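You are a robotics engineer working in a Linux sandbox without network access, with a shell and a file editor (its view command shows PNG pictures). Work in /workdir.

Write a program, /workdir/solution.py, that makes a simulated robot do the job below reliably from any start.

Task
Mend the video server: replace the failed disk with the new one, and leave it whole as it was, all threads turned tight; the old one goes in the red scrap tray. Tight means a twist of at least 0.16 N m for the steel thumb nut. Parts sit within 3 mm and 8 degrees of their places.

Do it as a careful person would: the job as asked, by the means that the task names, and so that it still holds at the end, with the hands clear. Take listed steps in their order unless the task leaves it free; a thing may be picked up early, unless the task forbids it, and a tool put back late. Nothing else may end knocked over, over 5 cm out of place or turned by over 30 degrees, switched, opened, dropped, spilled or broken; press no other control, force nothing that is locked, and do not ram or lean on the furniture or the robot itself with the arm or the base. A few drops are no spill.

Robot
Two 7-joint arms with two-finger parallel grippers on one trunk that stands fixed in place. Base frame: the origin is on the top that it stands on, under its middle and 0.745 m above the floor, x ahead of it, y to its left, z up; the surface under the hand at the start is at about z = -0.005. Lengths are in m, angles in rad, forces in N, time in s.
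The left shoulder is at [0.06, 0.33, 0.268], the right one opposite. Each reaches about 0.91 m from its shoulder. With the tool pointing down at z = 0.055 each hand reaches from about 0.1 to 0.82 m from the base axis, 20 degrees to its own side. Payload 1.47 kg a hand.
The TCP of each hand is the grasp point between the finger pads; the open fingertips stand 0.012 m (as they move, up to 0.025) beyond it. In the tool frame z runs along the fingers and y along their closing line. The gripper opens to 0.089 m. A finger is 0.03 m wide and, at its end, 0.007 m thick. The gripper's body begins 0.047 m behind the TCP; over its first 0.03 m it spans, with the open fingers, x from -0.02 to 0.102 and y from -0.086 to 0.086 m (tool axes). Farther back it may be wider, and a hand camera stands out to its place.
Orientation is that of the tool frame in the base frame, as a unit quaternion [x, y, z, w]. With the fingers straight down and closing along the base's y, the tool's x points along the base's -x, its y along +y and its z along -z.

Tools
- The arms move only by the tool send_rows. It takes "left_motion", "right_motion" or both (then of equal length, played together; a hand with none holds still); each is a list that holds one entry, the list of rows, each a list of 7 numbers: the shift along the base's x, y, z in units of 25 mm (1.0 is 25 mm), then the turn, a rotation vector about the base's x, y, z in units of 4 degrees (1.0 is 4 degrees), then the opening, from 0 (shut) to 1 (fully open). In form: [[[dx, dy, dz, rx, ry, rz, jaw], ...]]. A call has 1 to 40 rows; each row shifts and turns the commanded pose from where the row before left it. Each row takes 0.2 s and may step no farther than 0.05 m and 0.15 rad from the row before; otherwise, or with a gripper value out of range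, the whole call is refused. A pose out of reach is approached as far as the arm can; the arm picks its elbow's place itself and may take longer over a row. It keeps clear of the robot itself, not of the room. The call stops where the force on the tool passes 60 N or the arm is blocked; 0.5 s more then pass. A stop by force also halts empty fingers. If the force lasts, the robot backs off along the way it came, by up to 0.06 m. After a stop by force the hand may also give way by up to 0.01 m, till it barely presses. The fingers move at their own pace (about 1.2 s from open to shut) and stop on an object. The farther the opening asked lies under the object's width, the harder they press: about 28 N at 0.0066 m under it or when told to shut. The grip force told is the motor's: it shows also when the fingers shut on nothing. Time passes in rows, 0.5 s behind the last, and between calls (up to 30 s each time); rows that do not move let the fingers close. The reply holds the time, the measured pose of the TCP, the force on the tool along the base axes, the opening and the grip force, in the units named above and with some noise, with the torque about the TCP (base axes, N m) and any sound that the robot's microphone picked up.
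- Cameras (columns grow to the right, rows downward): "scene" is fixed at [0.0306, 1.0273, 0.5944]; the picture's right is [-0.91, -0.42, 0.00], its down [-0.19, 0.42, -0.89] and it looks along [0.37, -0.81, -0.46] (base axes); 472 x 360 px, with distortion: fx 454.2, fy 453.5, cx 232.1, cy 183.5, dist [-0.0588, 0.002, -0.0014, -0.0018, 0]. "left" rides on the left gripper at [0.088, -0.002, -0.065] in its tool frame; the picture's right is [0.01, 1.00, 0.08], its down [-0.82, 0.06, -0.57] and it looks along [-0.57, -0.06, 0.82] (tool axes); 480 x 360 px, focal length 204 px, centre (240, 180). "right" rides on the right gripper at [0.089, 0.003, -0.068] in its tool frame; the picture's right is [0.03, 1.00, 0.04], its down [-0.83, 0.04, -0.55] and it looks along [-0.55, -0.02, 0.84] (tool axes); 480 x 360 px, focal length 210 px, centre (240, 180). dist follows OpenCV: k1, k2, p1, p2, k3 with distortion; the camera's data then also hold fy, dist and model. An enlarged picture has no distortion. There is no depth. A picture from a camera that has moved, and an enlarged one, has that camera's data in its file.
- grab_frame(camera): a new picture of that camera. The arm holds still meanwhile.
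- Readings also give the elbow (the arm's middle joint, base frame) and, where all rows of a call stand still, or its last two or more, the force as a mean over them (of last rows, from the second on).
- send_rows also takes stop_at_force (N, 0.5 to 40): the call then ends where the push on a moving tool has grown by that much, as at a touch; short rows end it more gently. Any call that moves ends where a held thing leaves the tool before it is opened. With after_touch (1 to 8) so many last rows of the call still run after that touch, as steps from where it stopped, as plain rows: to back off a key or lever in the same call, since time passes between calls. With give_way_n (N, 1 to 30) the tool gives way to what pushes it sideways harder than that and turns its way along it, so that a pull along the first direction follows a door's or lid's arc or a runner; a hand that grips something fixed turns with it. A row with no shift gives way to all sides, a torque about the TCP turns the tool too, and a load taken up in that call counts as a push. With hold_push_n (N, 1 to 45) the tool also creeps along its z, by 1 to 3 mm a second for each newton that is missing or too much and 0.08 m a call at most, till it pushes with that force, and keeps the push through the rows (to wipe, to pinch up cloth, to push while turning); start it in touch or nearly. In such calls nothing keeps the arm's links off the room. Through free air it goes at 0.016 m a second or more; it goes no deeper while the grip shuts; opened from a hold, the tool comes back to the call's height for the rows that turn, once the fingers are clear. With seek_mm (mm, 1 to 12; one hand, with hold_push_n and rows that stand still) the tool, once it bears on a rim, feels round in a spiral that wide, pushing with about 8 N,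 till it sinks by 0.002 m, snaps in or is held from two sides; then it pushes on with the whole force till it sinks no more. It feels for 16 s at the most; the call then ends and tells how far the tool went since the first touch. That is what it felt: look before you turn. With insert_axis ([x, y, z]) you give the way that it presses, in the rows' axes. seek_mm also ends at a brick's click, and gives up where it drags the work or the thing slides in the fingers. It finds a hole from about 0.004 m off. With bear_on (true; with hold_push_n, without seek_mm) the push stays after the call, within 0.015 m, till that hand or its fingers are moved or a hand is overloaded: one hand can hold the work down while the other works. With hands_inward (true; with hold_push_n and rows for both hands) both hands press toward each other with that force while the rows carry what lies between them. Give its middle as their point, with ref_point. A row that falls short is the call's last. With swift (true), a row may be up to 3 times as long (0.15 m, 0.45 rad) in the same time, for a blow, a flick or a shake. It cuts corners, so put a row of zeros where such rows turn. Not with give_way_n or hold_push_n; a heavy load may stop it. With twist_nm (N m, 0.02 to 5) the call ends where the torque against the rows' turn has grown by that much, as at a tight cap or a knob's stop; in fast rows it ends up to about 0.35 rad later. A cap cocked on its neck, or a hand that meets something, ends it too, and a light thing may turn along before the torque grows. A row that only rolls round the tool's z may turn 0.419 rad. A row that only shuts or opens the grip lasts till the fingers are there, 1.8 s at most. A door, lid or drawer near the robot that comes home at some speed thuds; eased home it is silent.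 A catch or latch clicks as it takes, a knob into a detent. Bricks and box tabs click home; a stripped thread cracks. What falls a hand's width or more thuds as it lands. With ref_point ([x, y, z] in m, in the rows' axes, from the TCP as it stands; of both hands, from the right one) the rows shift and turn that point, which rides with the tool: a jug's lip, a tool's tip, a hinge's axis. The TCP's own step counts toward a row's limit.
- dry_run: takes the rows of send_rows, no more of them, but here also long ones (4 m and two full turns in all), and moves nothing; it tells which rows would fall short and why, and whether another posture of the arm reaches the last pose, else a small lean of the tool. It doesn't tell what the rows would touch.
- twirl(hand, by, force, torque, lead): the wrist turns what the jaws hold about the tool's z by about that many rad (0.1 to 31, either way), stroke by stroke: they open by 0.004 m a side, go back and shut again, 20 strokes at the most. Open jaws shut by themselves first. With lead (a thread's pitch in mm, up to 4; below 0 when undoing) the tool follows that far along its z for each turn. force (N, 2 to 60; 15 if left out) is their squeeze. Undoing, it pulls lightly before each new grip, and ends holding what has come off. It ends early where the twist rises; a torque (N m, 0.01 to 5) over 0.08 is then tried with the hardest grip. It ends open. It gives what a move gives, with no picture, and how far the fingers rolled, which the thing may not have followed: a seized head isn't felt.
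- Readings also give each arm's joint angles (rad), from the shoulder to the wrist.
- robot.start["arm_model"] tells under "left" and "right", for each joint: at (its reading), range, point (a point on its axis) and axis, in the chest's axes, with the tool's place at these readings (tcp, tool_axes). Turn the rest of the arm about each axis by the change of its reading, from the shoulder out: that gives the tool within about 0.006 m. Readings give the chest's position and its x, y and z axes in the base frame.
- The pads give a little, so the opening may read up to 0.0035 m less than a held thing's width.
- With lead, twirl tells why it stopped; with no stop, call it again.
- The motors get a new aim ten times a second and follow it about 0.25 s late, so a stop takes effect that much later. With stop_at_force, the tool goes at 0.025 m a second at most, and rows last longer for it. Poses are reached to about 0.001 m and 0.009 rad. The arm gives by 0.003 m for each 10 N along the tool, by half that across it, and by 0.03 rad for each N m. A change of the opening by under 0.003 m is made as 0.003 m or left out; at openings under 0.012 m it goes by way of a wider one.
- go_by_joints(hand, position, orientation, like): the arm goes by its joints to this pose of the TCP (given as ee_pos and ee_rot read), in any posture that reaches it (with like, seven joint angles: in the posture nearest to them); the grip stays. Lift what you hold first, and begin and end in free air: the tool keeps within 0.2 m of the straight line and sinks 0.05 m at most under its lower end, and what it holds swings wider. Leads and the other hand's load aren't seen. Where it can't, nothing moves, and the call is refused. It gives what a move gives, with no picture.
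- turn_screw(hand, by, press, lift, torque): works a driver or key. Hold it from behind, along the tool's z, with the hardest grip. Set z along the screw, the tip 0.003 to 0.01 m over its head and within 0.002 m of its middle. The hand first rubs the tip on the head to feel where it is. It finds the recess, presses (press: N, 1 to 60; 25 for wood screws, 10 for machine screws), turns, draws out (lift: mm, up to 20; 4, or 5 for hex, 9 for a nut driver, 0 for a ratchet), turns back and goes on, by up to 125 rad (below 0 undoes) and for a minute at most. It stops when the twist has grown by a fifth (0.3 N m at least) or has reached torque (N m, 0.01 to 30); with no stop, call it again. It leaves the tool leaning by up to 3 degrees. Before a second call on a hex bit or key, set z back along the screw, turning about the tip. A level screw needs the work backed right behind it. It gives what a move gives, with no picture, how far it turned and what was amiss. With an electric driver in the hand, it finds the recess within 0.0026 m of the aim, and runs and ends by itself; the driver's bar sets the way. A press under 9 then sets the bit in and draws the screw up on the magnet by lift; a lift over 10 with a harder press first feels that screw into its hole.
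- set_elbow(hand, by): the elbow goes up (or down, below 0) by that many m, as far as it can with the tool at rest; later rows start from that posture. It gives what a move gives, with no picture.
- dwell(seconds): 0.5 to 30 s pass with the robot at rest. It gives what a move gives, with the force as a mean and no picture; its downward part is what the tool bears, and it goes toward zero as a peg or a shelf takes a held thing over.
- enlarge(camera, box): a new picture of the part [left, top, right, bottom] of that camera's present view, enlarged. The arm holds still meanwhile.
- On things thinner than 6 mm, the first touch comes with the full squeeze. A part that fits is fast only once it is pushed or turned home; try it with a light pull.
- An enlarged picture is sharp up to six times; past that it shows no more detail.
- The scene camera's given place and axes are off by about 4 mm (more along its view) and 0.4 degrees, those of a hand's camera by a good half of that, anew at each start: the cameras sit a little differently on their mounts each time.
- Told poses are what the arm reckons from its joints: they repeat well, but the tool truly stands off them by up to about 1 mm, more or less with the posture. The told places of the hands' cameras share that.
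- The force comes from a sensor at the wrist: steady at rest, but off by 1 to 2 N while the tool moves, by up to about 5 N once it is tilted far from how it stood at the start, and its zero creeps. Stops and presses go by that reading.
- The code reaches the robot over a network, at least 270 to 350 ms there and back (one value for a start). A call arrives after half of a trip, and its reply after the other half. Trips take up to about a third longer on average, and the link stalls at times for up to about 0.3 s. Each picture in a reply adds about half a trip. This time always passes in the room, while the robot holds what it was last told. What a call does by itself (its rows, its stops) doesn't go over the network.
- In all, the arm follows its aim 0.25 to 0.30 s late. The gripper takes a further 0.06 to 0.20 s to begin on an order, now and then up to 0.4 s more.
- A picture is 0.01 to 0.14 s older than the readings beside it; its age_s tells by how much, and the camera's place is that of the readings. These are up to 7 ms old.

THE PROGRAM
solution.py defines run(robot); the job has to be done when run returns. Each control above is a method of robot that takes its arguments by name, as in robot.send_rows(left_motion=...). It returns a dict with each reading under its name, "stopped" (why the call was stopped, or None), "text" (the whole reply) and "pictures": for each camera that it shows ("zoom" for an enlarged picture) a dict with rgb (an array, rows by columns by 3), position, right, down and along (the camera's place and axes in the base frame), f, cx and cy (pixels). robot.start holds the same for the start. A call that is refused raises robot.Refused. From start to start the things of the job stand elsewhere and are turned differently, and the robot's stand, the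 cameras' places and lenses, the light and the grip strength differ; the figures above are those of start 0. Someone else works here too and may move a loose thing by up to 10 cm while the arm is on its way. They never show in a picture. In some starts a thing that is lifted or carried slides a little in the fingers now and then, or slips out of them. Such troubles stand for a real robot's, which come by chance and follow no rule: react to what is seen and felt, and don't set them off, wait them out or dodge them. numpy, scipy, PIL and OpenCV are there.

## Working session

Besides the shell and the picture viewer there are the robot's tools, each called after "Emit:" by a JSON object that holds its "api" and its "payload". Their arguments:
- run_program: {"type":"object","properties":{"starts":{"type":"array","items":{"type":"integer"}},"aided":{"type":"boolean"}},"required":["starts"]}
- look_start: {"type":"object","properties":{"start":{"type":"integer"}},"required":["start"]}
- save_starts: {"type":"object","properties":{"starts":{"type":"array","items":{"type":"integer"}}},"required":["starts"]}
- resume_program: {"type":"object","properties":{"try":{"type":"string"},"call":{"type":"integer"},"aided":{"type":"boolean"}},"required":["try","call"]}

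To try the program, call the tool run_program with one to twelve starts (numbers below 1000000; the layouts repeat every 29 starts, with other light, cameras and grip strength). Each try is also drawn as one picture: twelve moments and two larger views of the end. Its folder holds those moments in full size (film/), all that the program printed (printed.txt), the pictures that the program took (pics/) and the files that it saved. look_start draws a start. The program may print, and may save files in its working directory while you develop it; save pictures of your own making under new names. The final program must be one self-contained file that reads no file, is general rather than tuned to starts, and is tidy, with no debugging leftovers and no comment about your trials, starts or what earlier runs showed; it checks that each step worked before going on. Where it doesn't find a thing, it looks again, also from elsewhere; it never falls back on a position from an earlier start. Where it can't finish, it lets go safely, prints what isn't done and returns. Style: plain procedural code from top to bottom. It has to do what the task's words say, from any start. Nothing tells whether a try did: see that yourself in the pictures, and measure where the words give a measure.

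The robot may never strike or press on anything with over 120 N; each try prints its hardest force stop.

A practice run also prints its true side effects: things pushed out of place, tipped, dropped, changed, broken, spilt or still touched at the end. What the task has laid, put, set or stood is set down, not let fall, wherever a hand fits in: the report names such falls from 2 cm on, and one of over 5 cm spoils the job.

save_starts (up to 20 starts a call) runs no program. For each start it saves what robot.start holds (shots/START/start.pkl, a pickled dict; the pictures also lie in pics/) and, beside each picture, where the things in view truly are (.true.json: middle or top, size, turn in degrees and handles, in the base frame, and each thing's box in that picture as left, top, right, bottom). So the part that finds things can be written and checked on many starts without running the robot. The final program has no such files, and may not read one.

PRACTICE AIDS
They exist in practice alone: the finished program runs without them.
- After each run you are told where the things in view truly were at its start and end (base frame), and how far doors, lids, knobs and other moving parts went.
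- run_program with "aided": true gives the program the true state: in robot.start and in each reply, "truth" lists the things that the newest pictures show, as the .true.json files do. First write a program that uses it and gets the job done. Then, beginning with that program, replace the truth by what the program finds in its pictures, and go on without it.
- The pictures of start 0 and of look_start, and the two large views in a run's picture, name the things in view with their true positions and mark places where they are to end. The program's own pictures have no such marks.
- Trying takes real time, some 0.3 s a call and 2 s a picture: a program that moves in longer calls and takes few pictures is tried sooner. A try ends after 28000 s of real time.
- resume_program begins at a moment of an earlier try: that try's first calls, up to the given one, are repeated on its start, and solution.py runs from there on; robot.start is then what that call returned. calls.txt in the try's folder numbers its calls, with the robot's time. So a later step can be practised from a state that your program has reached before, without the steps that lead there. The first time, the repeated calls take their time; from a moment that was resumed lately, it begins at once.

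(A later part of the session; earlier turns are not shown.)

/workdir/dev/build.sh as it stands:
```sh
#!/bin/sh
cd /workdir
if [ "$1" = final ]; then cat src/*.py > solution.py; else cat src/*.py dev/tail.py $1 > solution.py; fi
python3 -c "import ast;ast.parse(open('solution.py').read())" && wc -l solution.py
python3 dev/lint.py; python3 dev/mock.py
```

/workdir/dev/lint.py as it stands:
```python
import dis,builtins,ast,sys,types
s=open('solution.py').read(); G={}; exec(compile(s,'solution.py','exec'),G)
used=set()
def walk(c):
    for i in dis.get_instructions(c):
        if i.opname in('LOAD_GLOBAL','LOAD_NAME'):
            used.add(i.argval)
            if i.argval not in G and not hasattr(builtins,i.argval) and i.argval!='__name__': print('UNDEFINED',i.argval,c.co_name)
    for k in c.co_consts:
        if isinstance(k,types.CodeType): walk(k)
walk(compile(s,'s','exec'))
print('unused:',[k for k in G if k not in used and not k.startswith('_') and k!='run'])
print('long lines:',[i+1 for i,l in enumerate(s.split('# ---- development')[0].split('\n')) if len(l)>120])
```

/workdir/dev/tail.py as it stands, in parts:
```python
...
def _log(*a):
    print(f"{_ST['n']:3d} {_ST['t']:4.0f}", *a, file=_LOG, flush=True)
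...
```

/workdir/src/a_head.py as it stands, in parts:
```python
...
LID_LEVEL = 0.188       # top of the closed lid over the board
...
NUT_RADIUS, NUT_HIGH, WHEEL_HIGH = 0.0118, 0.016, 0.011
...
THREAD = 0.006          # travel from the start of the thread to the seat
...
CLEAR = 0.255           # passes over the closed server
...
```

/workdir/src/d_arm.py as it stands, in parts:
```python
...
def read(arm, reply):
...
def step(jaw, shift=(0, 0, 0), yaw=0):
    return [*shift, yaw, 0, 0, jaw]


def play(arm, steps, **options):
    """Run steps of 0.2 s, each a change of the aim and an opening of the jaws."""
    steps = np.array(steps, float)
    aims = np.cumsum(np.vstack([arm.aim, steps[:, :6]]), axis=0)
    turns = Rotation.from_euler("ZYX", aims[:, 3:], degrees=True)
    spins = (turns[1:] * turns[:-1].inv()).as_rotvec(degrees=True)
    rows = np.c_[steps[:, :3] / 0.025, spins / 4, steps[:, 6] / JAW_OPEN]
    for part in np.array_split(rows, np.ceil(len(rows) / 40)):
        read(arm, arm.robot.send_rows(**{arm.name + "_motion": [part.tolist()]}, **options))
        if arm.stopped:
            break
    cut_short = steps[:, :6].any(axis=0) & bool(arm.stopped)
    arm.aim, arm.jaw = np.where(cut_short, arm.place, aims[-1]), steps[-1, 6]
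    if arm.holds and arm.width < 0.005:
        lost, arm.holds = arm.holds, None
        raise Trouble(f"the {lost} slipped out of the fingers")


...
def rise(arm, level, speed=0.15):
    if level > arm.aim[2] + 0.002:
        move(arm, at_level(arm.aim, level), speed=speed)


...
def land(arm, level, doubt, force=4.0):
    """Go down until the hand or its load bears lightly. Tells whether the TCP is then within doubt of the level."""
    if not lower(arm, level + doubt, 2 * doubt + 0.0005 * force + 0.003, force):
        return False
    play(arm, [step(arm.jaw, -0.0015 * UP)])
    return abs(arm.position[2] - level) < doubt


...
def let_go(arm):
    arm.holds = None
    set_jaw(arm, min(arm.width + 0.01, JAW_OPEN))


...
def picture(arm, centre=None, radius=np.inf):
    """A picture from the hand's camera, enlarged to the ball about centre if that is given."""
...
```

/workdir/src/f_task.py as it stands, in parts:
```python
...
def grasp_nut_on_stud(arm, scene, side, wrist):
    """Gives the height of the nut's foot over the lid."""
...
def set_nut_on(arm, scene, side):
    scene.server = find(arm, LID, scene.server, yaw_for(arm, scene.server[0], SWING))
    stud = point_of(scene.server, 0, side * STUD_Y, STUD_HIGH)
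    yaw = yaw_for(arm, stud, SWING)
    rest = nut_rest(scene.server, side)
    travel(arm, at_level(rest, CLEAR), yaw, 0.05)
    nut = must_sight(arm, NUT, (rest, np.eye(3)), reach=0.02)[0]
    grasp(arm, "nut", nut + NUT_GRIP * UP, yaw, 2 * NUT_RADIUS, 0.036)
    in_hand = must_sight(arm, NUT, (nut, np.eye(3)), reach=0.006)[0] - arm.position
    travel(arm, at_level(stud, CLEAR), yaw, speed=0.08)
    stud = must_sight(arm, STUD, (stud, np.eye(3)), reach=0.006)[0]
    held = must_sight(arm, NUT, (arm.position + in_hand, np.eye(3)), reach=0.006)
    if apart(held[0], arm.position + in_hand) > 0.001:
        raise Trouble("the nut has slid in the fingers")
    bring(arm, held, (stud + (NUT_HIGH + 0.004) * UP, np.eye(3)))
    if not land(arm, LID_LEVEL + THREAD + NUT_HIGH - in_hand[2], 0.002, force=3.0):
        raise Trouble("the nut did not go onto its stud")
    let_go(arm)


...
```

```bash
cd /workdir; cat > dev/l.sh <<'E'
#!/bin/sh
# l.sh start from to [pattern]
d=$1; case $d in runs*) ;; *) d=$(ls -d runs/*_start$1 | tail -1);; esac
awk -v a=$2 -v b=$3 '$1>=a && $1<=b' $d/log.txt | grep -E "${4:- (M|V|R|X) }" | sed 's/ M / /; s/_edges//; s/ (0.0,0.0,0.0)//; s/ [0-9.]*s$//; s/^ *//; s/  */ /g' | cut -c1-${5:-140}
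E
sh dev/l.sh 7 100 106 . 170; echo; sh dev/l.sh 11 196 212; sh dev/l.sh 11 208 208 TRUTH.steel;  sh dev/l.sh 0 1 300 'strain|screw_nut_tight \('; python3 dev/v.py 7:105 11:204,206,207,211 0:122
```

```text
100 295 l set_jaw<grasp (325.1,-24.2,216.7) (83.5,-0.1,-0.1) F(0.3,0.1,-0.2) T-0.07 w14.1 
101 298 l lifts_free<grasp_lid (325.1,-24.1,231.5) (83.8,-0.1,0.3) F(0.5,0.0,-2.5) T0.00 w14.1 
102 299 l move<rise (324.9,-23.9,255.7) (83.7,0.0,0.2) F(0.5,-0.1,-2.1) T-0.01 w14.1 
103 300 l move<travel (327.4,74.3,255.7) (83.7,0.3,-0.0) F(0.3,0.1,-0.1) T0.00 w0.0 stopped in row 5 (left hand): the held thing left the tool; the commanded pose is now 
103 300 X TROUBLE the lid slipped out of the fingers
105 303 TRUTH server lid [0.327, 0.024, 0.209] -97.0 7
105 303 TRUTH new disk [0.314, -0.192, 0.088] 87.0 0
105 303 TRUTH steel thumb nut [0.366, 0.078, 0.213] -113.0 7
105 303 TRUTH steel thumb nut [0.291, -0.037, 0.202] -5.0 7
105 303 TRUTH video server [0.327, -0.014, 0.103] -97.0 0
106 303 TRUTH server lid [0.327, 0.024, 0.209] -97.0 7
106 303 TRUTH new disk [0.314, -0.192, 0.088] 87.0 0
106 303 TRUTH steel thumb nut [0.366, 0.078, 0.213] -113.0 7
106 303 TRUTH steel thumb nut [0.291, -0.037, 0.202] -5.0 7
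106 303 TRUTH video server [0.327, -0.014, 0.103] -97.0 0

196 522 V lid (400.4,123.5,188.0) d(0.6,-1.0,0.0) (-11.7,0.0,0.0) (0.68,0.68,0.44,0.36)
197 524 l move<travel (357.2,71.5,253.5) (261.7,0.3,0.4) F(0.1,0.0,-0.2) T-0.01 w49.9 
198 524 V nut_top (356.8,70.4,204.0) d(-0.2,-0.8,0.0) (0.80,0.80,0.28,0.22)
199 527 l move<travel (357.1,71.0,242.9) (261.8,0.1,0.4) F(0.2,0.1,-0.2) T-0.01 w35.9 
200 529 l lower<grasp (357.3,70.8,216.5) (261.8,0.1,0.4) F(0.3,0.2,-0.2) T-0.01 w35.9 
201 531 l set_jaw<grasp (357.3,70.8,216.7) (261.8,0.1,0.4) F(0.3,0.2,0.1) T0.00 w23.9 
202 531 V nut_top (357.4,70.2,204.0) d(0.7,-0.2,0.0) (0.60,0.60,0.60,0.60)
203 533 l move<rise (357.2,70.7,254.4) (261.8,0.1,0.4) F(0.2,0.1,-0.5) T0.00 w23.9 
204 534 l move<travel (382.5,31.5,254.5) (261.8,0.1,0.4) F(0.1,0.2,-0.4) T0.00 w23.9 
205 534 V stud (380.5,31.5,199.0) d(-0.9,0.1,0.0) (0.80,0.80,0.40,0.29)
206 534 V nut_top (382.6,31.1,241.8) d(-0.1,0.3,0.0) (0.55,0.55,0.55,0.55)
207 537 l move<bring (380.7,32.0,230.9) (261.8,-0.2,0.7) F(0.1,0.0,-0.4) T-0.01 w23.9 
208 539 l lower<land (380.9,31.9,226.1) (261.8,-0.2,0.7) F(-0.5,0.8,0.3) T-0.01 w23.9 STOP 5 
209 540 l land<set_nut_on (381.0,31.9,226.0) (261.8,-0.2,0.7) F(-0.7,0.8,1.7) T0.00 w23.9 
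209 540 X TROUBLE the nut did not go onto its stud
126 356 r strain<scrap_failed_disk (362.2,80.6,187.1) (196.6,0.0,-0.2) F(1.3,4.5,-6.4) T-0.16 w12.1 
127 356 r strain<scrap_failed_disk (362.2,80.6,187.1) (196.6,0.0,-0.2) F(0.3,2.9,-11.1) T-0.12 w12.1 
128 358 r strain<scrap_failed_disk (362.2,80.6,187.1) (196.6,0.0,-0.2) F(0.8,1.7,-22.1) T-0.11 w12.1 
129 359 r strain<scrap_failed_disk (362.4,82.6,198.8) (196.6,0.2,0.0) F(0.4,-2.1,-4.8) T-0.11 w12.1 heard: pop
151 418 r strain<fit_new_disk (359.1,80.1,188.0) (196.2,0.5,0.5) F(1.1,0.3,3.3) T0.02 w12.1 
152 419 r strain<fit_new_disk (359.1,80.9,187.7) (196.2,0.5,0.5) F(-0.2,-1.2,9.7) T0.01 w12.1 
153 420 r strain<fit_new_disk (359.1,81.2,187.5) (196.4,0.4,0.6) F(-0.6,-3.8,14.6) T0.14 w12.1 
154 421 r strain<fit_new_disk (358.9,81.2,187.4) (196.4,0.5,0.5) F(-0.6,-3.8,19.6) T0.14 w12.1 
155 422 r strain<fit_new_disk (360.3,80.4,186.8) (196.3,0.4,0.2) F(0.4,-6.4,25.4) T0.21 w12.1 heard: snap
156 424 r strain<fit_new_disk (360.3,80.4,187.1) (196.4,0.4,0.2) F(2.5,3.4,-3.9) T0.06 w12.1 
215 524 l stroke<screw_nut_tight (381.5,7.2,223.1) (9.6,0.0,-0.1) F(-2.6,-0.4,1.3) T0.02 w24.0 
216 531 l stroke<screw_nut_tight (381.9,7.3,221.8) (9.9,-0.1,-0.0) F(0.5,-0.3,0.6) T0.02 w23.5 
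217 538 l stroke<screw_nut_tight (381.8,7.1,220.5) (9.9,-0.1,-0.1) F(-0.2,-0.1,0.3) T-0.01 w23.5 
218 545 l stroke<screw_nut_tight (381.5,7.1,219.4) (9.5,0.0,0.0) F(0.1,-0.2,0.6) T0.00 w24.0 
219 552 l stroke<screw_nut_tight (381.8,7.1,218.4) (9.5,-0.0,0.1) F(0.2,0.0,0.7) T0.01 w23.5 
220 560 l stroke<screw_nut_tight (381.3,7.2,217.6) (9.3,0.2,0.1) F(-2.4,-0.9,1.4) T0.03 w23.1 
221 567 l stroke<screw_nut_tight (381.9,7.4,216.3) (9.1,0.1,0.1) F(2.8,0.4,0.5) T0.01 w24.0 
222 574 l stroke<screw_nut_tight (381.5,7.2,215.2) (9.1,0.1,0.2) F(0.2,-0.1,0.6) T0.02 w23.5 
223 598 l screw_nut_tight (381.6,6.7,214.6) (71.7,0.1,0.1) F(0.1,-0.3,0.7) T0.01 w35.2 fingers rolled: 2.688|strokes: 3|stopped: the twist a
224 600 l set_jaw<screw_nut_tight (381.6,6.7,214.5) (71.7,0.1,0.1) F(0.0,-0.3,0.8) T0.01 w40.0 
257 648 l stroke<screw_nut_tight (327.9,187.7,222.6) (27.1,0.1,0.1) F(0.1,-1.2,0.7) T0.00 w23.1 
258 655 l stroke<screw_nut_tight (327.9,187.3,221.5) (26.7,0.3,0.1) F(-1.2,-0.2,3.0) T0.00 w24.0 
259 662 l stroke<screw_nut_tight (328.1,187.5,220.6) (26.6,-0.1,0.2) F(2.6,0.6,2.7) T0.02 w24.0 
260 669 l stroke<screw_nut_tight (328.2,187.7,219.5) (26.8,-0.0,0.1) F(-1.6,-0.1,3.6) T0.03 w23.1 
261 676 l stroke<screw_nut_tight (327.9,187.5,218.0) (26.8,-0.0,0.1) F(-0.2,-0.6,0.7) T0.02 w24.0 
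262 684 l stroke<screw_nut_tight (328.2,187.4,217.0) (26.7,-0.0,0.1) F(2.5,1.3,0.9) T0.02 w23.5 
263 691 l stroke<screw_nut_tight (327.7,187.4,215.8) (26.2,0.2,0.1) F(-4.4,-1.2,1.9) T0.01 w23.1 
264 698 l stroke<screw_nut_tight (327.3,187.4,214.8) (26.6,0.0,0.0) F(-0.1,0.3,0.6) T-0.01 w24.0 
265 723 l screw_nut_tight (327.8,187.4,213.8) (77.1,0.3,0.2) F(-0.3,-0.3,0.2) T0.00 w36.1 fingers rolled: 3.089|strokes: 4|stopped: the twis
266 725 l set_jaw<screw_nut_tight (327.8,187.4,213.8) (77.1,0.3,0.2) F(0.0,-0.2,0.5) T0.00 w40.0 Traceback (most recent call last):
  File "/workdir/dev/v.py", line 32, in <module>
    c,o=cam_of(run,n,st)
        ~~~~~~^^^^^^^^^^
  File "/workdir/dev/v.py", line 24, in cam_of
    o=(st or state(run))[n]; c=load(pic_of(run)[n])
                                    ~~~~~~~~~~~^^^
KeyError: 204
```

```bash
cd /workdir && python3 dev/v.py 7:105,106 11:198,202,205,206 && sh dev/l.sh 11 1 60 ' (R|V) ' && sh dev/l.sh 0 203 214
```

```text
5 12 V closed_server (399.8,123.8,185.0) d(49.8,43.8,-3.0) (-11.8,0.0,0.0) (0.68,0.38,0.38,0.37)
7 15 V nut_top (379.4,32.2,202.1) d(-1.1,0.4,-1.9) (0.71,0.30,0.24,0.23)
9 20 V nut_top (381.6,34.5,201.6) d(1.1,2.7,-2.4) (0.75,0.25,0.19,0.18)
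11 25 V nut_top (382.1,32.9,200.1) d(1.5,1.1,-3.9) (0.86,0.36,0.21,0.19)
13 27 V nut_top (382.4,33.2,199.2) d(1.8,1.4,-4.8) (0.74,0.26,0.23,0.19)
18 37 R feel_level 0.2001
22 45 R feel_level 0.1839
22 45 R calibrate right (-0.0,0.9,0.7) board 0.9
25 55 V closed_server (397.9,124.6,181.8) d(-1.9,0.8,-6.2) (-11.8,0.0,0.0) (0.71,0.45,0.34,0.33)
27 58 V nut_top (416.1,215.5,200.1) d(-0.9,-1.1,-3.9) (0.82,0.82,0.21,0.14)
29 63 V nut_top (421.2,215.6,198.9) d(4.2,-1.0,-5.1) (0.76,0.20,0.16,0.14)
31 67 V nut_top (419.1,219.0,198.6) d(2.0,2.4,-5.4) (0.83,0.83,0.40,0.21)
33 69 V nut_top (418.7,220.0,200.2) d(1.7,3.4,-3.8) (0.76,0.23,0.22,0.21)
38 79 R feel_level 0.1996
42 87 R feel_level 0.1833
42 87 R calibrate left (2.1,-0.6,1.0) board 0.3
45 96 V lid (399.6,125.0,188.0) d(1.7,0.4,0.0) (-11.5,0.0,0.0) (0.59,0.59,0.45,0.38)
47 99 V nut_top (419.0,217.0,204.8) d(0.6,-0.1,-2.2) (0.82,0.82,0.82,0.23)
49 102 V nut_top (417.8,216.3,205.8) d(-0.6,-0.8,-1.2) (0.72,0.72,0.72,0.14)
203 506 l land<set_nut_on (382.2,6.7,225.5) (260.1,0.2,-0.1) F(-0.8,0.7,0.3) T0.01 w24.0 
204 507 l set_jaw<let_go (382.3,6.7,225.6) (260.1,0.2,-0.1) F(0.2,0.4,0.8) T0.01 w34.1 
205 509 l move<rise (381.9,6.8,255.4) (260.1,0.2,-0.0) F(0.4,0.2,0.4) T0.01 w34.1 
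206 510 l move<travel (358.1,127.9,287.8) (266.8,-0.1,-0.1) F(0.2,0.2,0.8) T0.01 w88.9 
207 510 V lid (356.3,97.1,188.0) d(0.1,-0.0,0.0) (16.6,0.0,0.0) (0.59,0.59,0.40,0.24)
208 513 l move<travel (373.0,-53.3,254.8) (260.0,-0.1,-0.1) F(-0.1,0.1,0.7) T0.01 w49.5 
209 513 V nut_top (381.8,7.7,211.9) d(-1.4,0.8,4.9) (0.86,0.86,0.86,0.16)
210 514 l move<travel (383.2,6.9,255.0) (260.0,-0.2,0.0) F(0.2,0.1,0.7) T0.02 w49.5 
211 514 V nut_top (382.1,8.7,212.3) d(-1.1,1.7,5.3) (0.84,0.84,0.84,0.84)
212 516 l move<travel (382.1,7.1,250.0) (260.0,-0.2,0.0) F(0.2,0.3,0.5) T0.00 w35.6 
213 519 l lower<grasp (381.9,7.4,223.5) (260.0,-0.1,-0.1) F(0.0,-0.3,0.7) T0.01 w35.6 
214 520 l set_jaw<grasp (381.7,7.4,223.8) (260.0,-0.1,-0.1) F(-1.0,0.2,0.9) T0.01 w24.0 
```

View /workdir/dev/s.png

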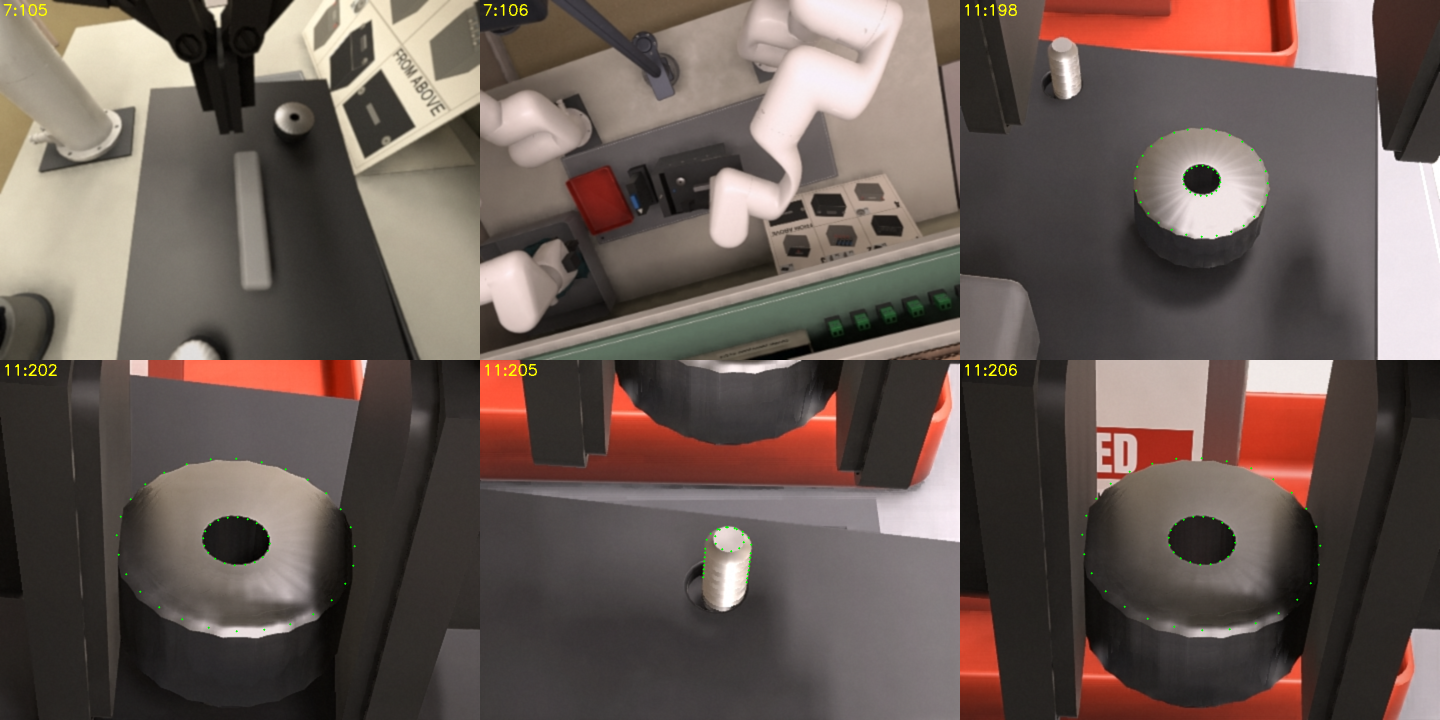

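```bash
cd /workdir && python3 - <<'E'
s=open('src/d_arm.py').read()
s=s.replace("rows = np.c_[steps[:, :3] / 0.025,","rows = np.c_[np.diff(aims[:, :3].round(4), axis=0) / 0.025,")
open('src/d_arm.py','w').write(s)
s=open('src/f_task.py').read()
s=s.replace("""    if not land(arm, LID_LEVEL + THREAD + NUT_HIGH - in_hand[2], 0.002, force=3.0):""","""    if not any(land(arm, LID_LEVEL + THREAD + NUT_HIGH - in_hand[2], 0.002, force) for force in (3.0, 5.0)):""")
open('src/f_task.py','w').write(s)
E
cat > dev/x2.py <<'E'

_snt=screw_nut_tight
def screw_nut_tight(arm,scene,side):
    _snt(arm,scene,side)
    grasp_nut_on_stud(arm,scene,side,0)
    T=[]
    for i in range(10):
        play(arm,[step(0,yaw=-side*0.7)]); T.append((round(float(arm.place[3]-arm.taken_at[3]),1),arm.twist))
        if abs(arm.twist)>0.45: break
    _log("R probe",side,T)
    let_go(arm); rise(arm,CLEAR); picture(arm)
E
sh dev/build.sh dev/x2.py
```

```text
940 solution.py
unused: ['WHEEL_HIGH', 'COLLAR_RADIUS', 'on_level']
long lines: []
mock: 229 calls 521s: done
mock faults ok
```

Emit:
{"api": "run_program", "payload": {"starts": [4,5,8,9,10,12,13,14,15,16,17,18], "aided": true}}

```text
start 4: the program ran to its end; ended at 506 s after 196 calls; force stops 0; side effects: nvr nut1 is still touched; picture: runs/019_start4/film.png
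truly, at the start (base frame, m): server lid middle [0.346, 0.146, 0.205], turned -78.0 degrees; new disk middle [0.348, -0.03, 0.093], turned 94.0 degrees; steel thumb nut middle [0.327, 0.238, 0.204], turned -78.0 degrees; steel thumb nut middle [0.365, 0.054, 0.204], turned -78.0 degrees; red scrap tray top [0.364, -0.17, 0.012], turned 97.0 degrees; video server middle [0.346, 0.146, 0.108], turned -78.0 degrees; grey kitting board middle [0.336, 0.159, 0.023], turned -86.0 degrees; red scrap tray middle [0.364, -0.17, 0.025], turned 97.0 degrees; teal t-shirt middle [0.56, -0.432, 0.043], its own corners (two of the hem, then the upper outer ends) [[0.568, -0.561, 0.004], [0.536, -0.422, 0.004], [0.693, -0.523, 0.003], [0.504, -0.512, 0.003]], the middle of its top edge [0.583, -0.298, 0.007], 13% lying open; server leaflet middle [0.604, 0.478, 0.131], turned -84.0 degrees
truly, at the end (base frame, m): server lid middle [0.347, 0.147, 0.205], turned -78.0 degrees; steel thumb nut middle [0.366, 0.211, 0.204], turned 13.0 degrees; steel thumb nut middle [0.366, 0.055, 0.242], turned 12.0 degrees; failed disk middle [0.36, -0.17, 0.097], turned -83.0 degrees; red scrap tray top [0.364, -0.17, 0.012], turned 97.0 degrees; video server middle [0.347, 0.147, 0.108], turned -78.0 degrees; grey kitting board middle [0.336, 0.159, 0.023], turned -86.0 degrees; red scrap tray middle [0.364, -0.17, 0.025], turned 97.0 degrees; teal t-shirt middle [0.56, -0.432, 0.043], its own corners (two of the hem, then the upper outer ends) [[0.568, -0.561, 0.004], [0.536, -0.422, 0.004], [0.693, -0.523, 0.003], [0.504, -0.512, 0.003]], the middle of its top edge [0.583, -0.298, 0.007], 13% lying open; grey tote middle [0.581, -0.431, 0.044], turned 4.0 degrees
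setting on the right nut: the nut is not to be seen where it should be

start 5: the program ran to its end; ended at 423 s after 147 calls; force stops 0; side effects: nvr disk2 is still touched; picture: runs/019_start5/film.png
truly, at the start (base frame, m): server lid middle [0.39, 0.124, 0.197], turned -94.0 degrees; new disk middle [0.388, -0.044, 0.085], turned 94.0 degrees; steel thumb nut middle [0.396, 0.218, 0.196], turned -94.0 degrees; steel thumb nut middle [0.384, 0.03, 0.196], turned -94.0 degrees; red scrap tray top [0.398, -0.162, 0.004], turned 91.0 degrees; video server middle [0.39, 0.124, 0.1], turned -94.0 degrees; red scrap tray middle [0.398, -0.162, 0.017], turned 91.0 degrees; grey kitting board middle [0.375, 0.146, 0.015], turned -86.0 degrees; green kitting board middle [0.56, 0.158, 0.73], turned -86.0 degrees
truly, at the end (base frame, m): server lid middle [0.389, 0.403, 0.012], turned -94.0 degrees; server disk middle [0.393, 0.178, 0.097], turned -94.0 degrees; server disk middle [0.391, 0.142, 0.097], turned -94.0 degrees; new disk middle [0.39, 0.106, 0.128], turned -94.0 degrees; server disk middle [0.386, 0.07, 0.097], turned -94.0 degrees; steel thumb nut middle [0.424, 0.461, 0.011], turned -3.0 degrees; steel thumb nut middle [0.354, 0.344, 0.011], turned -3.0 degrees; failed disk middle [0.396, -0.164, 0.089], turned -90.0 degrees; red scrap tray top [0.398, -0.162, 0.004], turned 91.0 degrees; video server middle [0.39, 0.124, 0.1], turned -94.0 degrees; grey kitting board middle [0.375, 0.146, 0.015], turned -86.0 degrees; red scrap tray middle [0.398, -0.162, 0.017], turned 91.0 degrees; server leaflet middle [0.643, 0.506, 0.123], turned -89.0 degrees
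fitting the new disk: the new disk did not go into its bay

start 8: the program ran to its end; ended at 506 s after 190 calls; force stops 0; side effects: none; picture: runs/019_start8/film.png
truly, at the start (base frame, m): server lid middle [0.385, 0.125, 0.206], turned -96.0 degrees; new disk middle [0.368, -0.081, 0.094], turned 85.0 degrees; steel thumb nut middle [0.395, 0.218, 0.205], turned -96.0 degrees; steel thumb nut middle [0.375, 0.031, 0.205], turned -96.0 degrees; red scrap tray top [0.369, -0.209, 0.013], turned 86.0 degrees; video server middle [0.385, 0.125, 0.109], turned -96.0 degrees; red scrap tray middle [0.369, -0.209, 0.026], turned 86.0 degrees; grey kitting board middle [0.383, 0.108, 0.024], turned -95.0 degrees
truly, at the end (base frame, m): server lid middle [0.386, 0.124, 0.206], turned -97.0 degrees; steel thumb nut middle [0.431, 0.178, 0.205], turned -19.0 degrees; steel thumb nut middle [0.195, -0.025, 0.011], turned 174.0 degrees; failed disk middle [0.367, -0.207, 0.097], turned -95.0 degrees; red scrap tray top [0.369, -0.209, 0.013], turned 86.0 degrees; video server middle [0.386, 0.125, 0.109], turned -96.0 degrees; grey kitting board middle [0.383, 0.108, 0.024], turned -95.0 degrees; red scrap tray middle [0.369, -0.209, 0.026], turned 86.0 degrees; teal t-shirt middle [0.519, -0.51, 0.044], its own corners (two of the hem, then the upper outer ends) [[0.508, -0.638, 0.004], [0.497, -0.497, 0.004], [0.637, -0.619, 0.004], [0.452, -0.581, 0.004]], the middle of its top edge [0.561, -0.381, 0.007], 13% lying open; grey tote middle [0.54, -0.511, 0.042], turned -5.0 degrees
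setting on the right nut: the nut is not to be seen where it should be

start 9: the program ran to its end; ended at 287 s after 102 calls; force stops 0; side effects: none; picture: runs/019_start9/film.png
truly, at the start (base frame, m): server lid middle [0.355, 0.08, 0.2], turned -79.0 degrees; new disk middle [0.366, -0.109, 0.088], turned 96.0 degrees; steel thumb nut middle [0.337, 0.172, 0.199], turned -79.0 degrees; steel thumb nut middle [0.374, -0.013, 0.199], turned -79.0 degrees; red scrap tray top [0.394, -0.229, 0.007], turned 102.0 degrees; video server middle [0.355, 0.08, 0.103], turned -79.0 degrees; red scrap tray middle [0.394, -0.229, 0.021], turned 102.0 degrees; grey kitting board middle [0.345, 0.08, 0.018], turned -84.0 degrees
truly, at the end (base frame, m): server lid middle [0.356, 0.079, 0.2], turned -79.0 degrees; new disk middle [0.366, -0.109, 0.087], turned 96.0 degrees; steel thumb nut middle [0.377, 0.143, 0.199], turned 12.0 degrees; steel thumb nut middle [0.336, 0.013, 0.199], turned 6.0 degrees; red scrap tray top [0.394, -0.229, 0.007], turned 102.0 degrees; video server middle [0.355, 0.08, 0.103], turned -79.0 degrees; grey kitting board middle [0.345, 0.08, 0.018], turned -84.0 degrees; red scrap tray middle [0.394, -0.229, 0.02], turned 102.0 degrees; teal t-shirt middle [0.594, -0.502, 0.038], its own corners (two of the hem, then the upper outer ends) [[0.607, -0.63, -0.001], [0.57, -0.493, -0.002], [0.731, -0.587, -0.002], [0.542, -0.584, -0.002]], the middle of its top edge [0.611, -0.367, 0.002], 13% lying open
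taking off the lid: the lid slipped out of the fingers

start 10: the program ran to its end; ended at 364 s after 127 calls; force stops 0; side effects: none; picture: runs/019_start10/film.png
truly, at the start (base frame, m): server lid middle [0.366, 0.12, 0.198], turned -82.0 degrees; new disk middle [0.373, -0.067, 0.086], turned 93.0 degrees; steel thumb nut middle [0.353, 0.213, 0.197], turned -82.0 degrees; steel thumb nut middle [0.38, 0.027, 0.197], turned -82.0 degrees; red scrap tray top [0.382, -0.212, 0.005], turned 93.0 degrees; brass thumb nut middle [0.454, -0.157, 0.739], turned -87.0 degrees; video server middle [0.366, 0.12, 0.101], turned -82.0 degrees; relay middle [0.45, -0.087, 0.745], turned -87.0 degrees; red scrap tray middle [0.382, -0.212, 0.018], turned 93.0 degrees; terminal block middle [0.435, 0.327, 0.744], turned -87.0 degrees; steel power box middle [0.546, 0.134, 0.769], turned -87.0 degrees; green kitting board middle [0.546, 0.134, 0.731], turned -87.0 degrees; terminal block middle [0.432, 0.364, 0.744], turned -87.0 degrees; grey kitting board middle [0.362, 0.123, 0.016], turned -87.0 degrees; terminal block middle [0.43, 0.401, 0.744], turned -87.0 degrees
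truly, at the end (base frame, m): server lid middle [0.367, 0.4, 0.013], turned -81.0 degrees; server disk middle [0.359, 0.174, 0.098], turned -82.0 degrees; server disk middle [0.364, 0.138, 0.098], turned -82.0 degrees; new disk middle [0.373, -0.067, 0.086], turned 93.0 degrees; server disk middle [0.374, 0.067, 0.098], turned -82.0 degrees; steel thumb nut middle [0.389, 0.464, 0.012], turned 9.0 degrees; steel thumb nut middle [0.344, 0.335, 0.012], turned 9.0 degrees; failed disk middle [0.369, 0.103, 0.098], turned -81.0 degrees; red scrap tray top [0.382, -0.212, 0.005], turned 93.0 degrees; video server middle [0.367, 0.12, 0.101], turned -82.0 degrees; grey kitting board middle [0.362, 0.123, 0.016], turned -87.0 degrees; server leaflet middle [0.636, 0.5, 0.124], turned -87.0 degrees; red scrap tray middle [0.382, -0.212, 0.018], turned 93.0 degrees; terminal block middle [0.426, 0.475, 0.744], turned -87.0 degrees; terminal block middle [0.423, 0.512, 0.744], turned -87.0 degrees; terminal block middle [0.428, 0.438, 0.744], turned -87.0 degrees
scrapping the failed disk: the failed disk slipped out of the fingers

start 12: the program ran to its end; ended at 505 s after 189 calls; force stops 0; side effects: none; picture: runs/019_start12/film.png
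truly, at the start (base frame, m): server lid middle [0.335, 0.141, 0.206], turned -80.0 degrees; new disk middle [0.355, -0.06, 0.093], turned 91.0 degrees; steel thumb nut middle [0.318, 0.233, 0.205], turned -80.0 degrees; steel thumb nut middle [0.352, 0.048, 0.205], turned -80.0 degrees; red scrap tray top [0.364, -0.194, 0.013], turned 82.0 degrees; video server middle [0.335, 0.141, 0.108], turned -80.0 degrees; grey kitting board middle [0.352, 0.13, 0.024], turned -89.0 degrees; red scrap tray middle [0.364, -0.194, 0.027], turned 82.0 degrees
truly, at the end (base frame, m): server lid middle [0.336, 0.141, 0.206], turned -80.0 degrees; steel thumb nut middle [0.362, 0.197, 0.205], turned -127.0 degrees; steel thumb nut middle [0.068, -0.007, 0.007], turned -134.0 degrees; failed disk middle [0.362, -0.194, 0.097], turned -98.0 degrees; red scrap tray top [0.364, -0.194, 0.013], turned 82.0 degrees; video server middle [0.336, 0.141, 0.108], turned -80.0 degrees; grey kitting board middle [0.352, 0.13, 0.024], turned -89.0 degrees; red scrap tray middle [0.364, -0.194, 0.027], turned 82.0 degrees; teal t-shirt middle [0.545, -0.472, 0.043], its own corners (two of the hem, then the upper outer ends) [[0.547, -0.601, 0.004], [0.522, -0.461, 0.004], [0.673, -0.57, 0.004], [0.486, -0.549, 0.004]], the middle of its top edge [0.575, -0.339, 0.007], 13% lying open; grey tote middle [0.566, -0.471, 0.041], turned 1.0 degrees
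setting on the right nut: the nut is not to be seen where it should be

start 13: the program ran to its end; ended at 788 s after 313 calls; force stops 0; side effects: none; picture: runs/019_start13/film.png
truly, at the start (base frame, m): server lid middle [0.34, 0.094, 0.205], turned -85.0 degrees; new disk middle [0.356, -0.096, 0.092], turned 95.0 degrees; steel thumb nut middle [0.332, 0.187, 0.204], turned -85.0 degrees; steel thumb nut middle [0.348, 0.0, 0.204], turned -85.0 degrees; red scrap tray top [0.386, -0.221, 0.012], turned 91.0 degrees; video server middle [0.34, 0.094, 0.107], turned -85.0 degrees
truly, at the end (base frame, m): server lid middle [0.341, 0.094, 0.205], turned -85.0 degrees; steel thumb nut middle [0.332, 0.187, 0.204], turned -19.0 degrees; steel thumb nut middle [0.348, 0.0, 0.204], turned -120.0 degrees; failed disk middle [0.383, -0.223, 0.096], turned -89.0 degrees; red scrap tray top [0.386, -0.221, 0.012], turned 91.0 degrees; red scrap tray middle [0.386, -0.221, 0.026], turned 91.0 degrees; server leaflet middle [0.605, 0.442, 0.13], turned -83.0 degrees; teal t-shirt middle [0.574, -0.495, 0.043], its own corners (two of the hem, then the upper outer ends) [[0.584, -0.623, 0.004], [0.55, -0.485, 0.003], [0.708, -0.583, 0.003], [0.519, -0.575, 0.003]], the middle of its top edge [0.594, -0.36, 0.006], 13% lying open; grey tote middle [0.594, -0.492, 0.044], turned 5.0 degrees
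done

start 14: the program ran to its end; ended at 502 s after 191 calls; force stops 0; side effects: none; picture: runs/019_start14/film.png
truly, at the start (base frame, m): server lid middle [0.33, 0.089, 0.2], turned -99.0 degrees; new disk middle [0.363, -0.098, 0.087], turned 95.0 degrees; steel thumb nut middle [0.345, 0.182, 0.199], turned -99.0 degrees; steel thumb nut middle [0.316, -0.004, 0.199], turned -99.0 degrees; red scrap tray top [0.376, -0.232, 0.007], turned 92.0 degrees; video server middle [0.33, 0.089, 0.102], turned -99.0 degrees; relay middle [0.44, -0.116, 0.747], turned -85.0 degrees; brass thumb nut middle [0.446, -0.186, 0.741], turned -85.0 degrees; grey kitting board middle [0.347, 0.091, 0.018], turned -85.0 degrees; terminal block middle [0.415, 0.298, 0.745], turned -85.0 degrees; green kitting board middle [0.531, 0.107, 0.732], turned -85.0 degrees; steel power box middle [0.531, 0.107, 0.77], turned -85.0 degrees; terminal block middle [0.412, 0.335, 0.745], turned -85.0 degrees; red scrap tray middle [0.376, -0.232, 0.022], turned 92.0 degrees; terminal block middle [0.409, 0.372, 0.745], turned -85.0 degrees; terminal block middle [0.406, 0.409, 0.745], turned -85.0 degrees
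truly, at the end (base frame, m): server lid middle [0.331, 0.09, 0.2], turned -99.0 degrees; steel thumb nut middle [0.289, 0.035, 0.199], turned -2.0 degrees; failed disk middle [0.375, -0.232, 0.092], turned -88.0 degrees; red scrap tray top [0.376, -0.232, 0.007], turned 92.0 degrees; video server middle [0.33, 0.089, 0.102], turned -99.0 degrees; grey kitting board middle [0.347, 0.091, 0.018], turned -85.0 degrees; red scrap tray middle [0.376, -0.232, 0.022], turned 92.0 degrees; teal t-shirt middle [0.582, -0.496, 0.038], its own corners (two of the hem, then the upper outer ends) [[0.592, -0.625, -0.002], [0.558, -0.487, -0.002], [0.716, -0.585, -0.002], [0.528, -0.577, -0.002]], the middle of its top edge [0.602, -0.362, 0.001], 13% lying open
setting on the right nut: the nut slipped out of the fingers

start 15: the program ran to its end; ended at 508 s after 197 calls; force stops 0; side effects: nvr nut1 is still touched; picture: runs/019_start15/film.png
truly, at the start (base frame, m): server lid middle [0.354, 0.074, 0.204], turned -89.0 degrees; new disk middle [0.329, -0.109, 0.091], turned 85.0 degrees; steel thumb nut middle [0.352, 0.168, 0.203], turned -89.0 degrees; steel thumb nut middle [0.355, -0.02, 0.203], turned -89.0 degrees; red scrap tray top [0.315, -0.253, 0.011], turned 85.0 degrees; video server middle [0.354, 0.074, 0.106], turned -89.0 degrees; red scrap tray middle [0.315, -0.253, 0.025], turned 85.0 degrees; grey kitting board middle [0.347, 0.08, 0.022], turned -95.0 degrees
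truly, at the end (base frame, m): server lid middle [0.355, 0.075, 0.204], turned -89.0 degrees; steel thumb nut middle [0.387, 0.135, 0.203], turned -106.0 degrees; steel thumb nut middle [0.356, -0.018, 0.24], turned 1.0 degrees; failed disk middle [0.311, -0.256, 0.095], turned -96.0 degrees; red scrap tray top [0.315, -0.253, 0.011], turned 85.0 degrees; video server middle [0.354, 0.074, 0.106], turned -89.0 degrees; grey kitting board middle [0.347, 0.08, 0.022], turned -95.0 degrees; red scrap tray middle [0.315, -0.253, 0.025], turned 85.0 degrees; teal t-shirt middle [0.473, -0.54, 0.042], its own corners (two of the hem, then the upper outer ends) [[0.46, -0.668, 0.002], [0.451, -0.526, 0.002], [0.59, -0.651, 0.002], [0.405, -0.61, 0.002]], the middle of its top edge [0.517, -0.411, 0.005], 13% lying open; grey tote middle [0.494, -0.541, 0.043], turned -5.0 degrees
setting on the right nut: the nut is not to be seen where it should be

start 16: the program ran to its end; ended at 675 s after 265 calls; force stops 0; side effects: nvr nut0 is still touched; picture: runs/019_start16/film.png
truly, at the start (base frame, m): server lid middle [0.372, 0.143, 0.204], turned -81.0 degrees; new disk middle [0.395, -0.068, 0.091], turned 96.0 degrees; steel thumb nut middle [0.358, 0.236, 0.203], turned -81.0 degrees; steel thumb nut middle [0.387, 0.05, 0.203], turned -81.0 degrees; red scrap tray top [0.423, -0.19, 0.011], turned 86.0 degrees; video server middle [0.372, 0.143, 0.106], turned -81.0 degrees; grey kitting board middle [0.374, 0.121, 0.022], turned -84.0 degrees; terminal block middle [0.436, 0.329, 0.749], turned -84.0 degrees; terminal block middle [0.432, 0.366, 0.749], turned -84.0 degrees; green kitting board middle [0.558, 0.141, 0.736],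 turned -84.0 degrees; steel power box middle [0.558, 0.141, 0.774], turned -84.0 degrees; terminal block middle [0.428, 0.403, 0.749], turned -84.0 degrees; terminal block middle [0.424, 0.439, 0.749], turned -84.0 degrees; red scrap tray middle [0.423, -0.19, 0.026], turned 86.0 degrees
truly, at the end (base frame, m): server lid middle [0.373, 0.143, 0.204], turned -82.0 degrees; steel thumb nut middle [0.359, 0.235, 0.241], turned -98.0 degrees; steel thumb nut middle [0.387, 0.05, 0.203], turned -11.0 degrees; failed disk middle [0.42, -0.189, 0.096], turned -94.0 degrees; red scrap tray top [0.423, -0.19, 0.011], turned 86.0 degrees; video server middle [0.373, 0.143, 0.106], turned -81.0 degrees; grey kitting board middle [0.374, 0.121, 0.022], turned -84.0 degrees; red scrap tray middle [0.423, -0.19, 0.026], turned 86.0 degrees; server leaflet middle [0.628, 0.471, 0.13], turned -87.0 degrees; teal t-shirt middle [0.624, -0.461, 0.042], its own corners (two of the hem, then the upper outer ends) [[0.637, -0.589, 0.003], [0.6, -0.452, 0.002], [0.761, -0.545, 0.002], [0.572, -0.543, 0.002]], the middle of its top edge [0.641, -0.325, 0.005], 13% lying open
setting on the left nut: the nut has slid in the fingers

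start 17: the program ran to its end; ended at 489 s after 195 calls; force stops 0; side effects: nvr nut1 is still touched; picture: runs/019_start17/film.png
truly, at the start (base frame, m): server lid middle [0.295, 0.066, 0.199], turned -89.0 degrees; new disk middle [0.299, -0.124, 0.087], turned 91.0 degrees; steel thumb nut middle [0.293, 0.16, 0.198], turned -89.0 degrees; steel thumb nut middle [0.297, -0.028, 0.198], turned -89.0 degrees; red scrap tray top [0.302, -0.269, 0.006], turned 91.0 degrees; video server middle [0.295, 0.066, 0.102], turned -89.0 degrees; red scrap tray middle [0.302, -0.269, 0.021], turned 91.0 degrees; green kitting board middle [0.48, 0.07, 0.732], turned -89.0 degrees; grey kitting board middle [0.295, 0.066, 0.017], turned -89.0 degrees; brass thumb nut middle [0.376, -0.218, 0.74], turned -89.0 degrees; server leaflet middle [0.578, 0.383, 0.125], turned -91.0 degrees
truly, at the end (base frame, m): server lid middle [0.295, 0.067, 0.199], turned -89.0 degrees; steel thumb nut middle [0.326, 0.127, 0.198], turned 2.0 degrees; steel thumb nut middle [0.297, -0.028, 0.236], turned 3.0 degrees; failed disk middle [0.3, -0.269, 0.091], turned -90.0 degrees; red scrap tray top [0.302, -0.269, 0.006], turned 91.0 degrees; video server middle [0.295, 0.066, 0.102], turned -89.0 degrees; grey kitting board middle [0.295, 0.066, 0.017], turned -89.0 degrees; red scrap tray middle [0.302, -0.269, 0.021], turned 91.0 degrees; teal t-shirt middle [0.492, -0.535, 0.037], its own corners (two of the hem, then the upper outer ends) [[0.494, -0.664, -0.002], [0.469, -0.524, -0.002], [0.621, -0.632, -0.003], [0.433, -0.613, -0.003]], the middle of its top edge [0.521, -0.402, 0.001], 13% lying open; grey tote middle [0.513, -0.535, 0.038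], turned 1.0 degrees; brass thumb nut middle [0.376, -0.218, 0.74], turned -89.0 degrees
setting on the right nut: the nut has slid in the fingers

start 18: the program ran to its end; ended at 790 s after 309 calls; force stops 0; side effects: none; picture: runs/019_start18/film.png
truly, at the start (base frame, m): server lid middle [0.297, 0.167, 0.198], turned -85.0 degrees; new disk middle [0.314, -0.009, 0.086], turned 94.0 degrees; steel thumb nut middle [0.289, 0.26, 0.197], turned -79.0 degrees; steel thumb nut middle [0.305, 0.073, 0.197], turned -85.0 degrees; red scrap tray top [0.323, -0.154, 0.005], turned 94.0 degrees; teal t-shirt middle [0.525, -0.411, 0.036], its own corners (two of the hem, then the upper outer ends) [[0.533, -0.539, -0.003], [0.502, -0.401, -0.004], [0.658, -0.501, -0.004], [0.47, -0.491, -0.004]], the middle of its top edge [0.548, -0.276, 0.0], 13% lying open; terminal block middle [0.37, 0.386, 0.744], turned -86.0 degrees; terminal block middle [0.368, 0.423, 0.744], turned -86.0 degrees; grey tote middle [0.546, -0.409, 0.034], turned 4.0 degrees; terminal block middle [0.365, 0.46, 0.744], turned -86.0 degrees; green kitting board middle [0.484, 0.193, 0.731], turned -86.0 degrees; terminal block middle [0.363, 0.497, 0.744], turned -86.0 degrees; steel power box middle [0.484, 0.193, 0.769], turned -86.0 degrees; video server middle [0.297, 0.167, 0.101], turned -85.0 degrees; terminal block middle [0.36, 0.534, 0.744], turned -86.0 degrees; grey kitting board middle [0.3, 0.18, 0.016], turned -86.0 degrees
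truly, at the end (base frame, m): server lid middle [0.297, 0.169, 0.198], turned -85.0 degrees; steel thumb nut middle [0.289, 0.261, 0.197], turned -12.0 degrees; steel thumb nut middle [0.305, 0.074, 0.197], turned -17.0 degrees; failed disk middle [0.321, -0.153, 0.09], turned -87.0 degrees; red scrap tray top [0.323, -0.154, 0.005], turned 94.0 degrees; server leaflet middle [0.568, 0.535, 0.124], turned -88.0 degrees; teal t-shirt middle [0.525, -0.411, 0.036], its own corners (two of the hem, then the upper outer ends) [[0.533, -0.539, -0.003], [0.502, -0.401, -0.004], [0.658, -0.501, -0.004], [0.47, -0.491, -0.004]], the middle of its top edge [0.548, -0.276, 0.0], 13% lying open; red scrap tray middle [0.323, -0.154, 0.019], turned 94.0 degrees; grey tote middle [0.546, -0.409, 0.034], turned 4.0 degrees; video server middle [0.297, 0.167, 0.101], turned -85.0 degrees; terminal block middle [0.363, 0.497, 0.744], turned -86.0 degrees; terminal block middle [0.365, 0.46, 0.744], turned -86.0 degrees; terminal block middle [0.36, 0.534, 0.744], turned -86.0 degrees; terminal block middle [0.368, 0.423, 0.744], turned -86.0 degrees; terminal block middle [0.37, 0.386, 0.744], turned -86.0 degrees
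done
```

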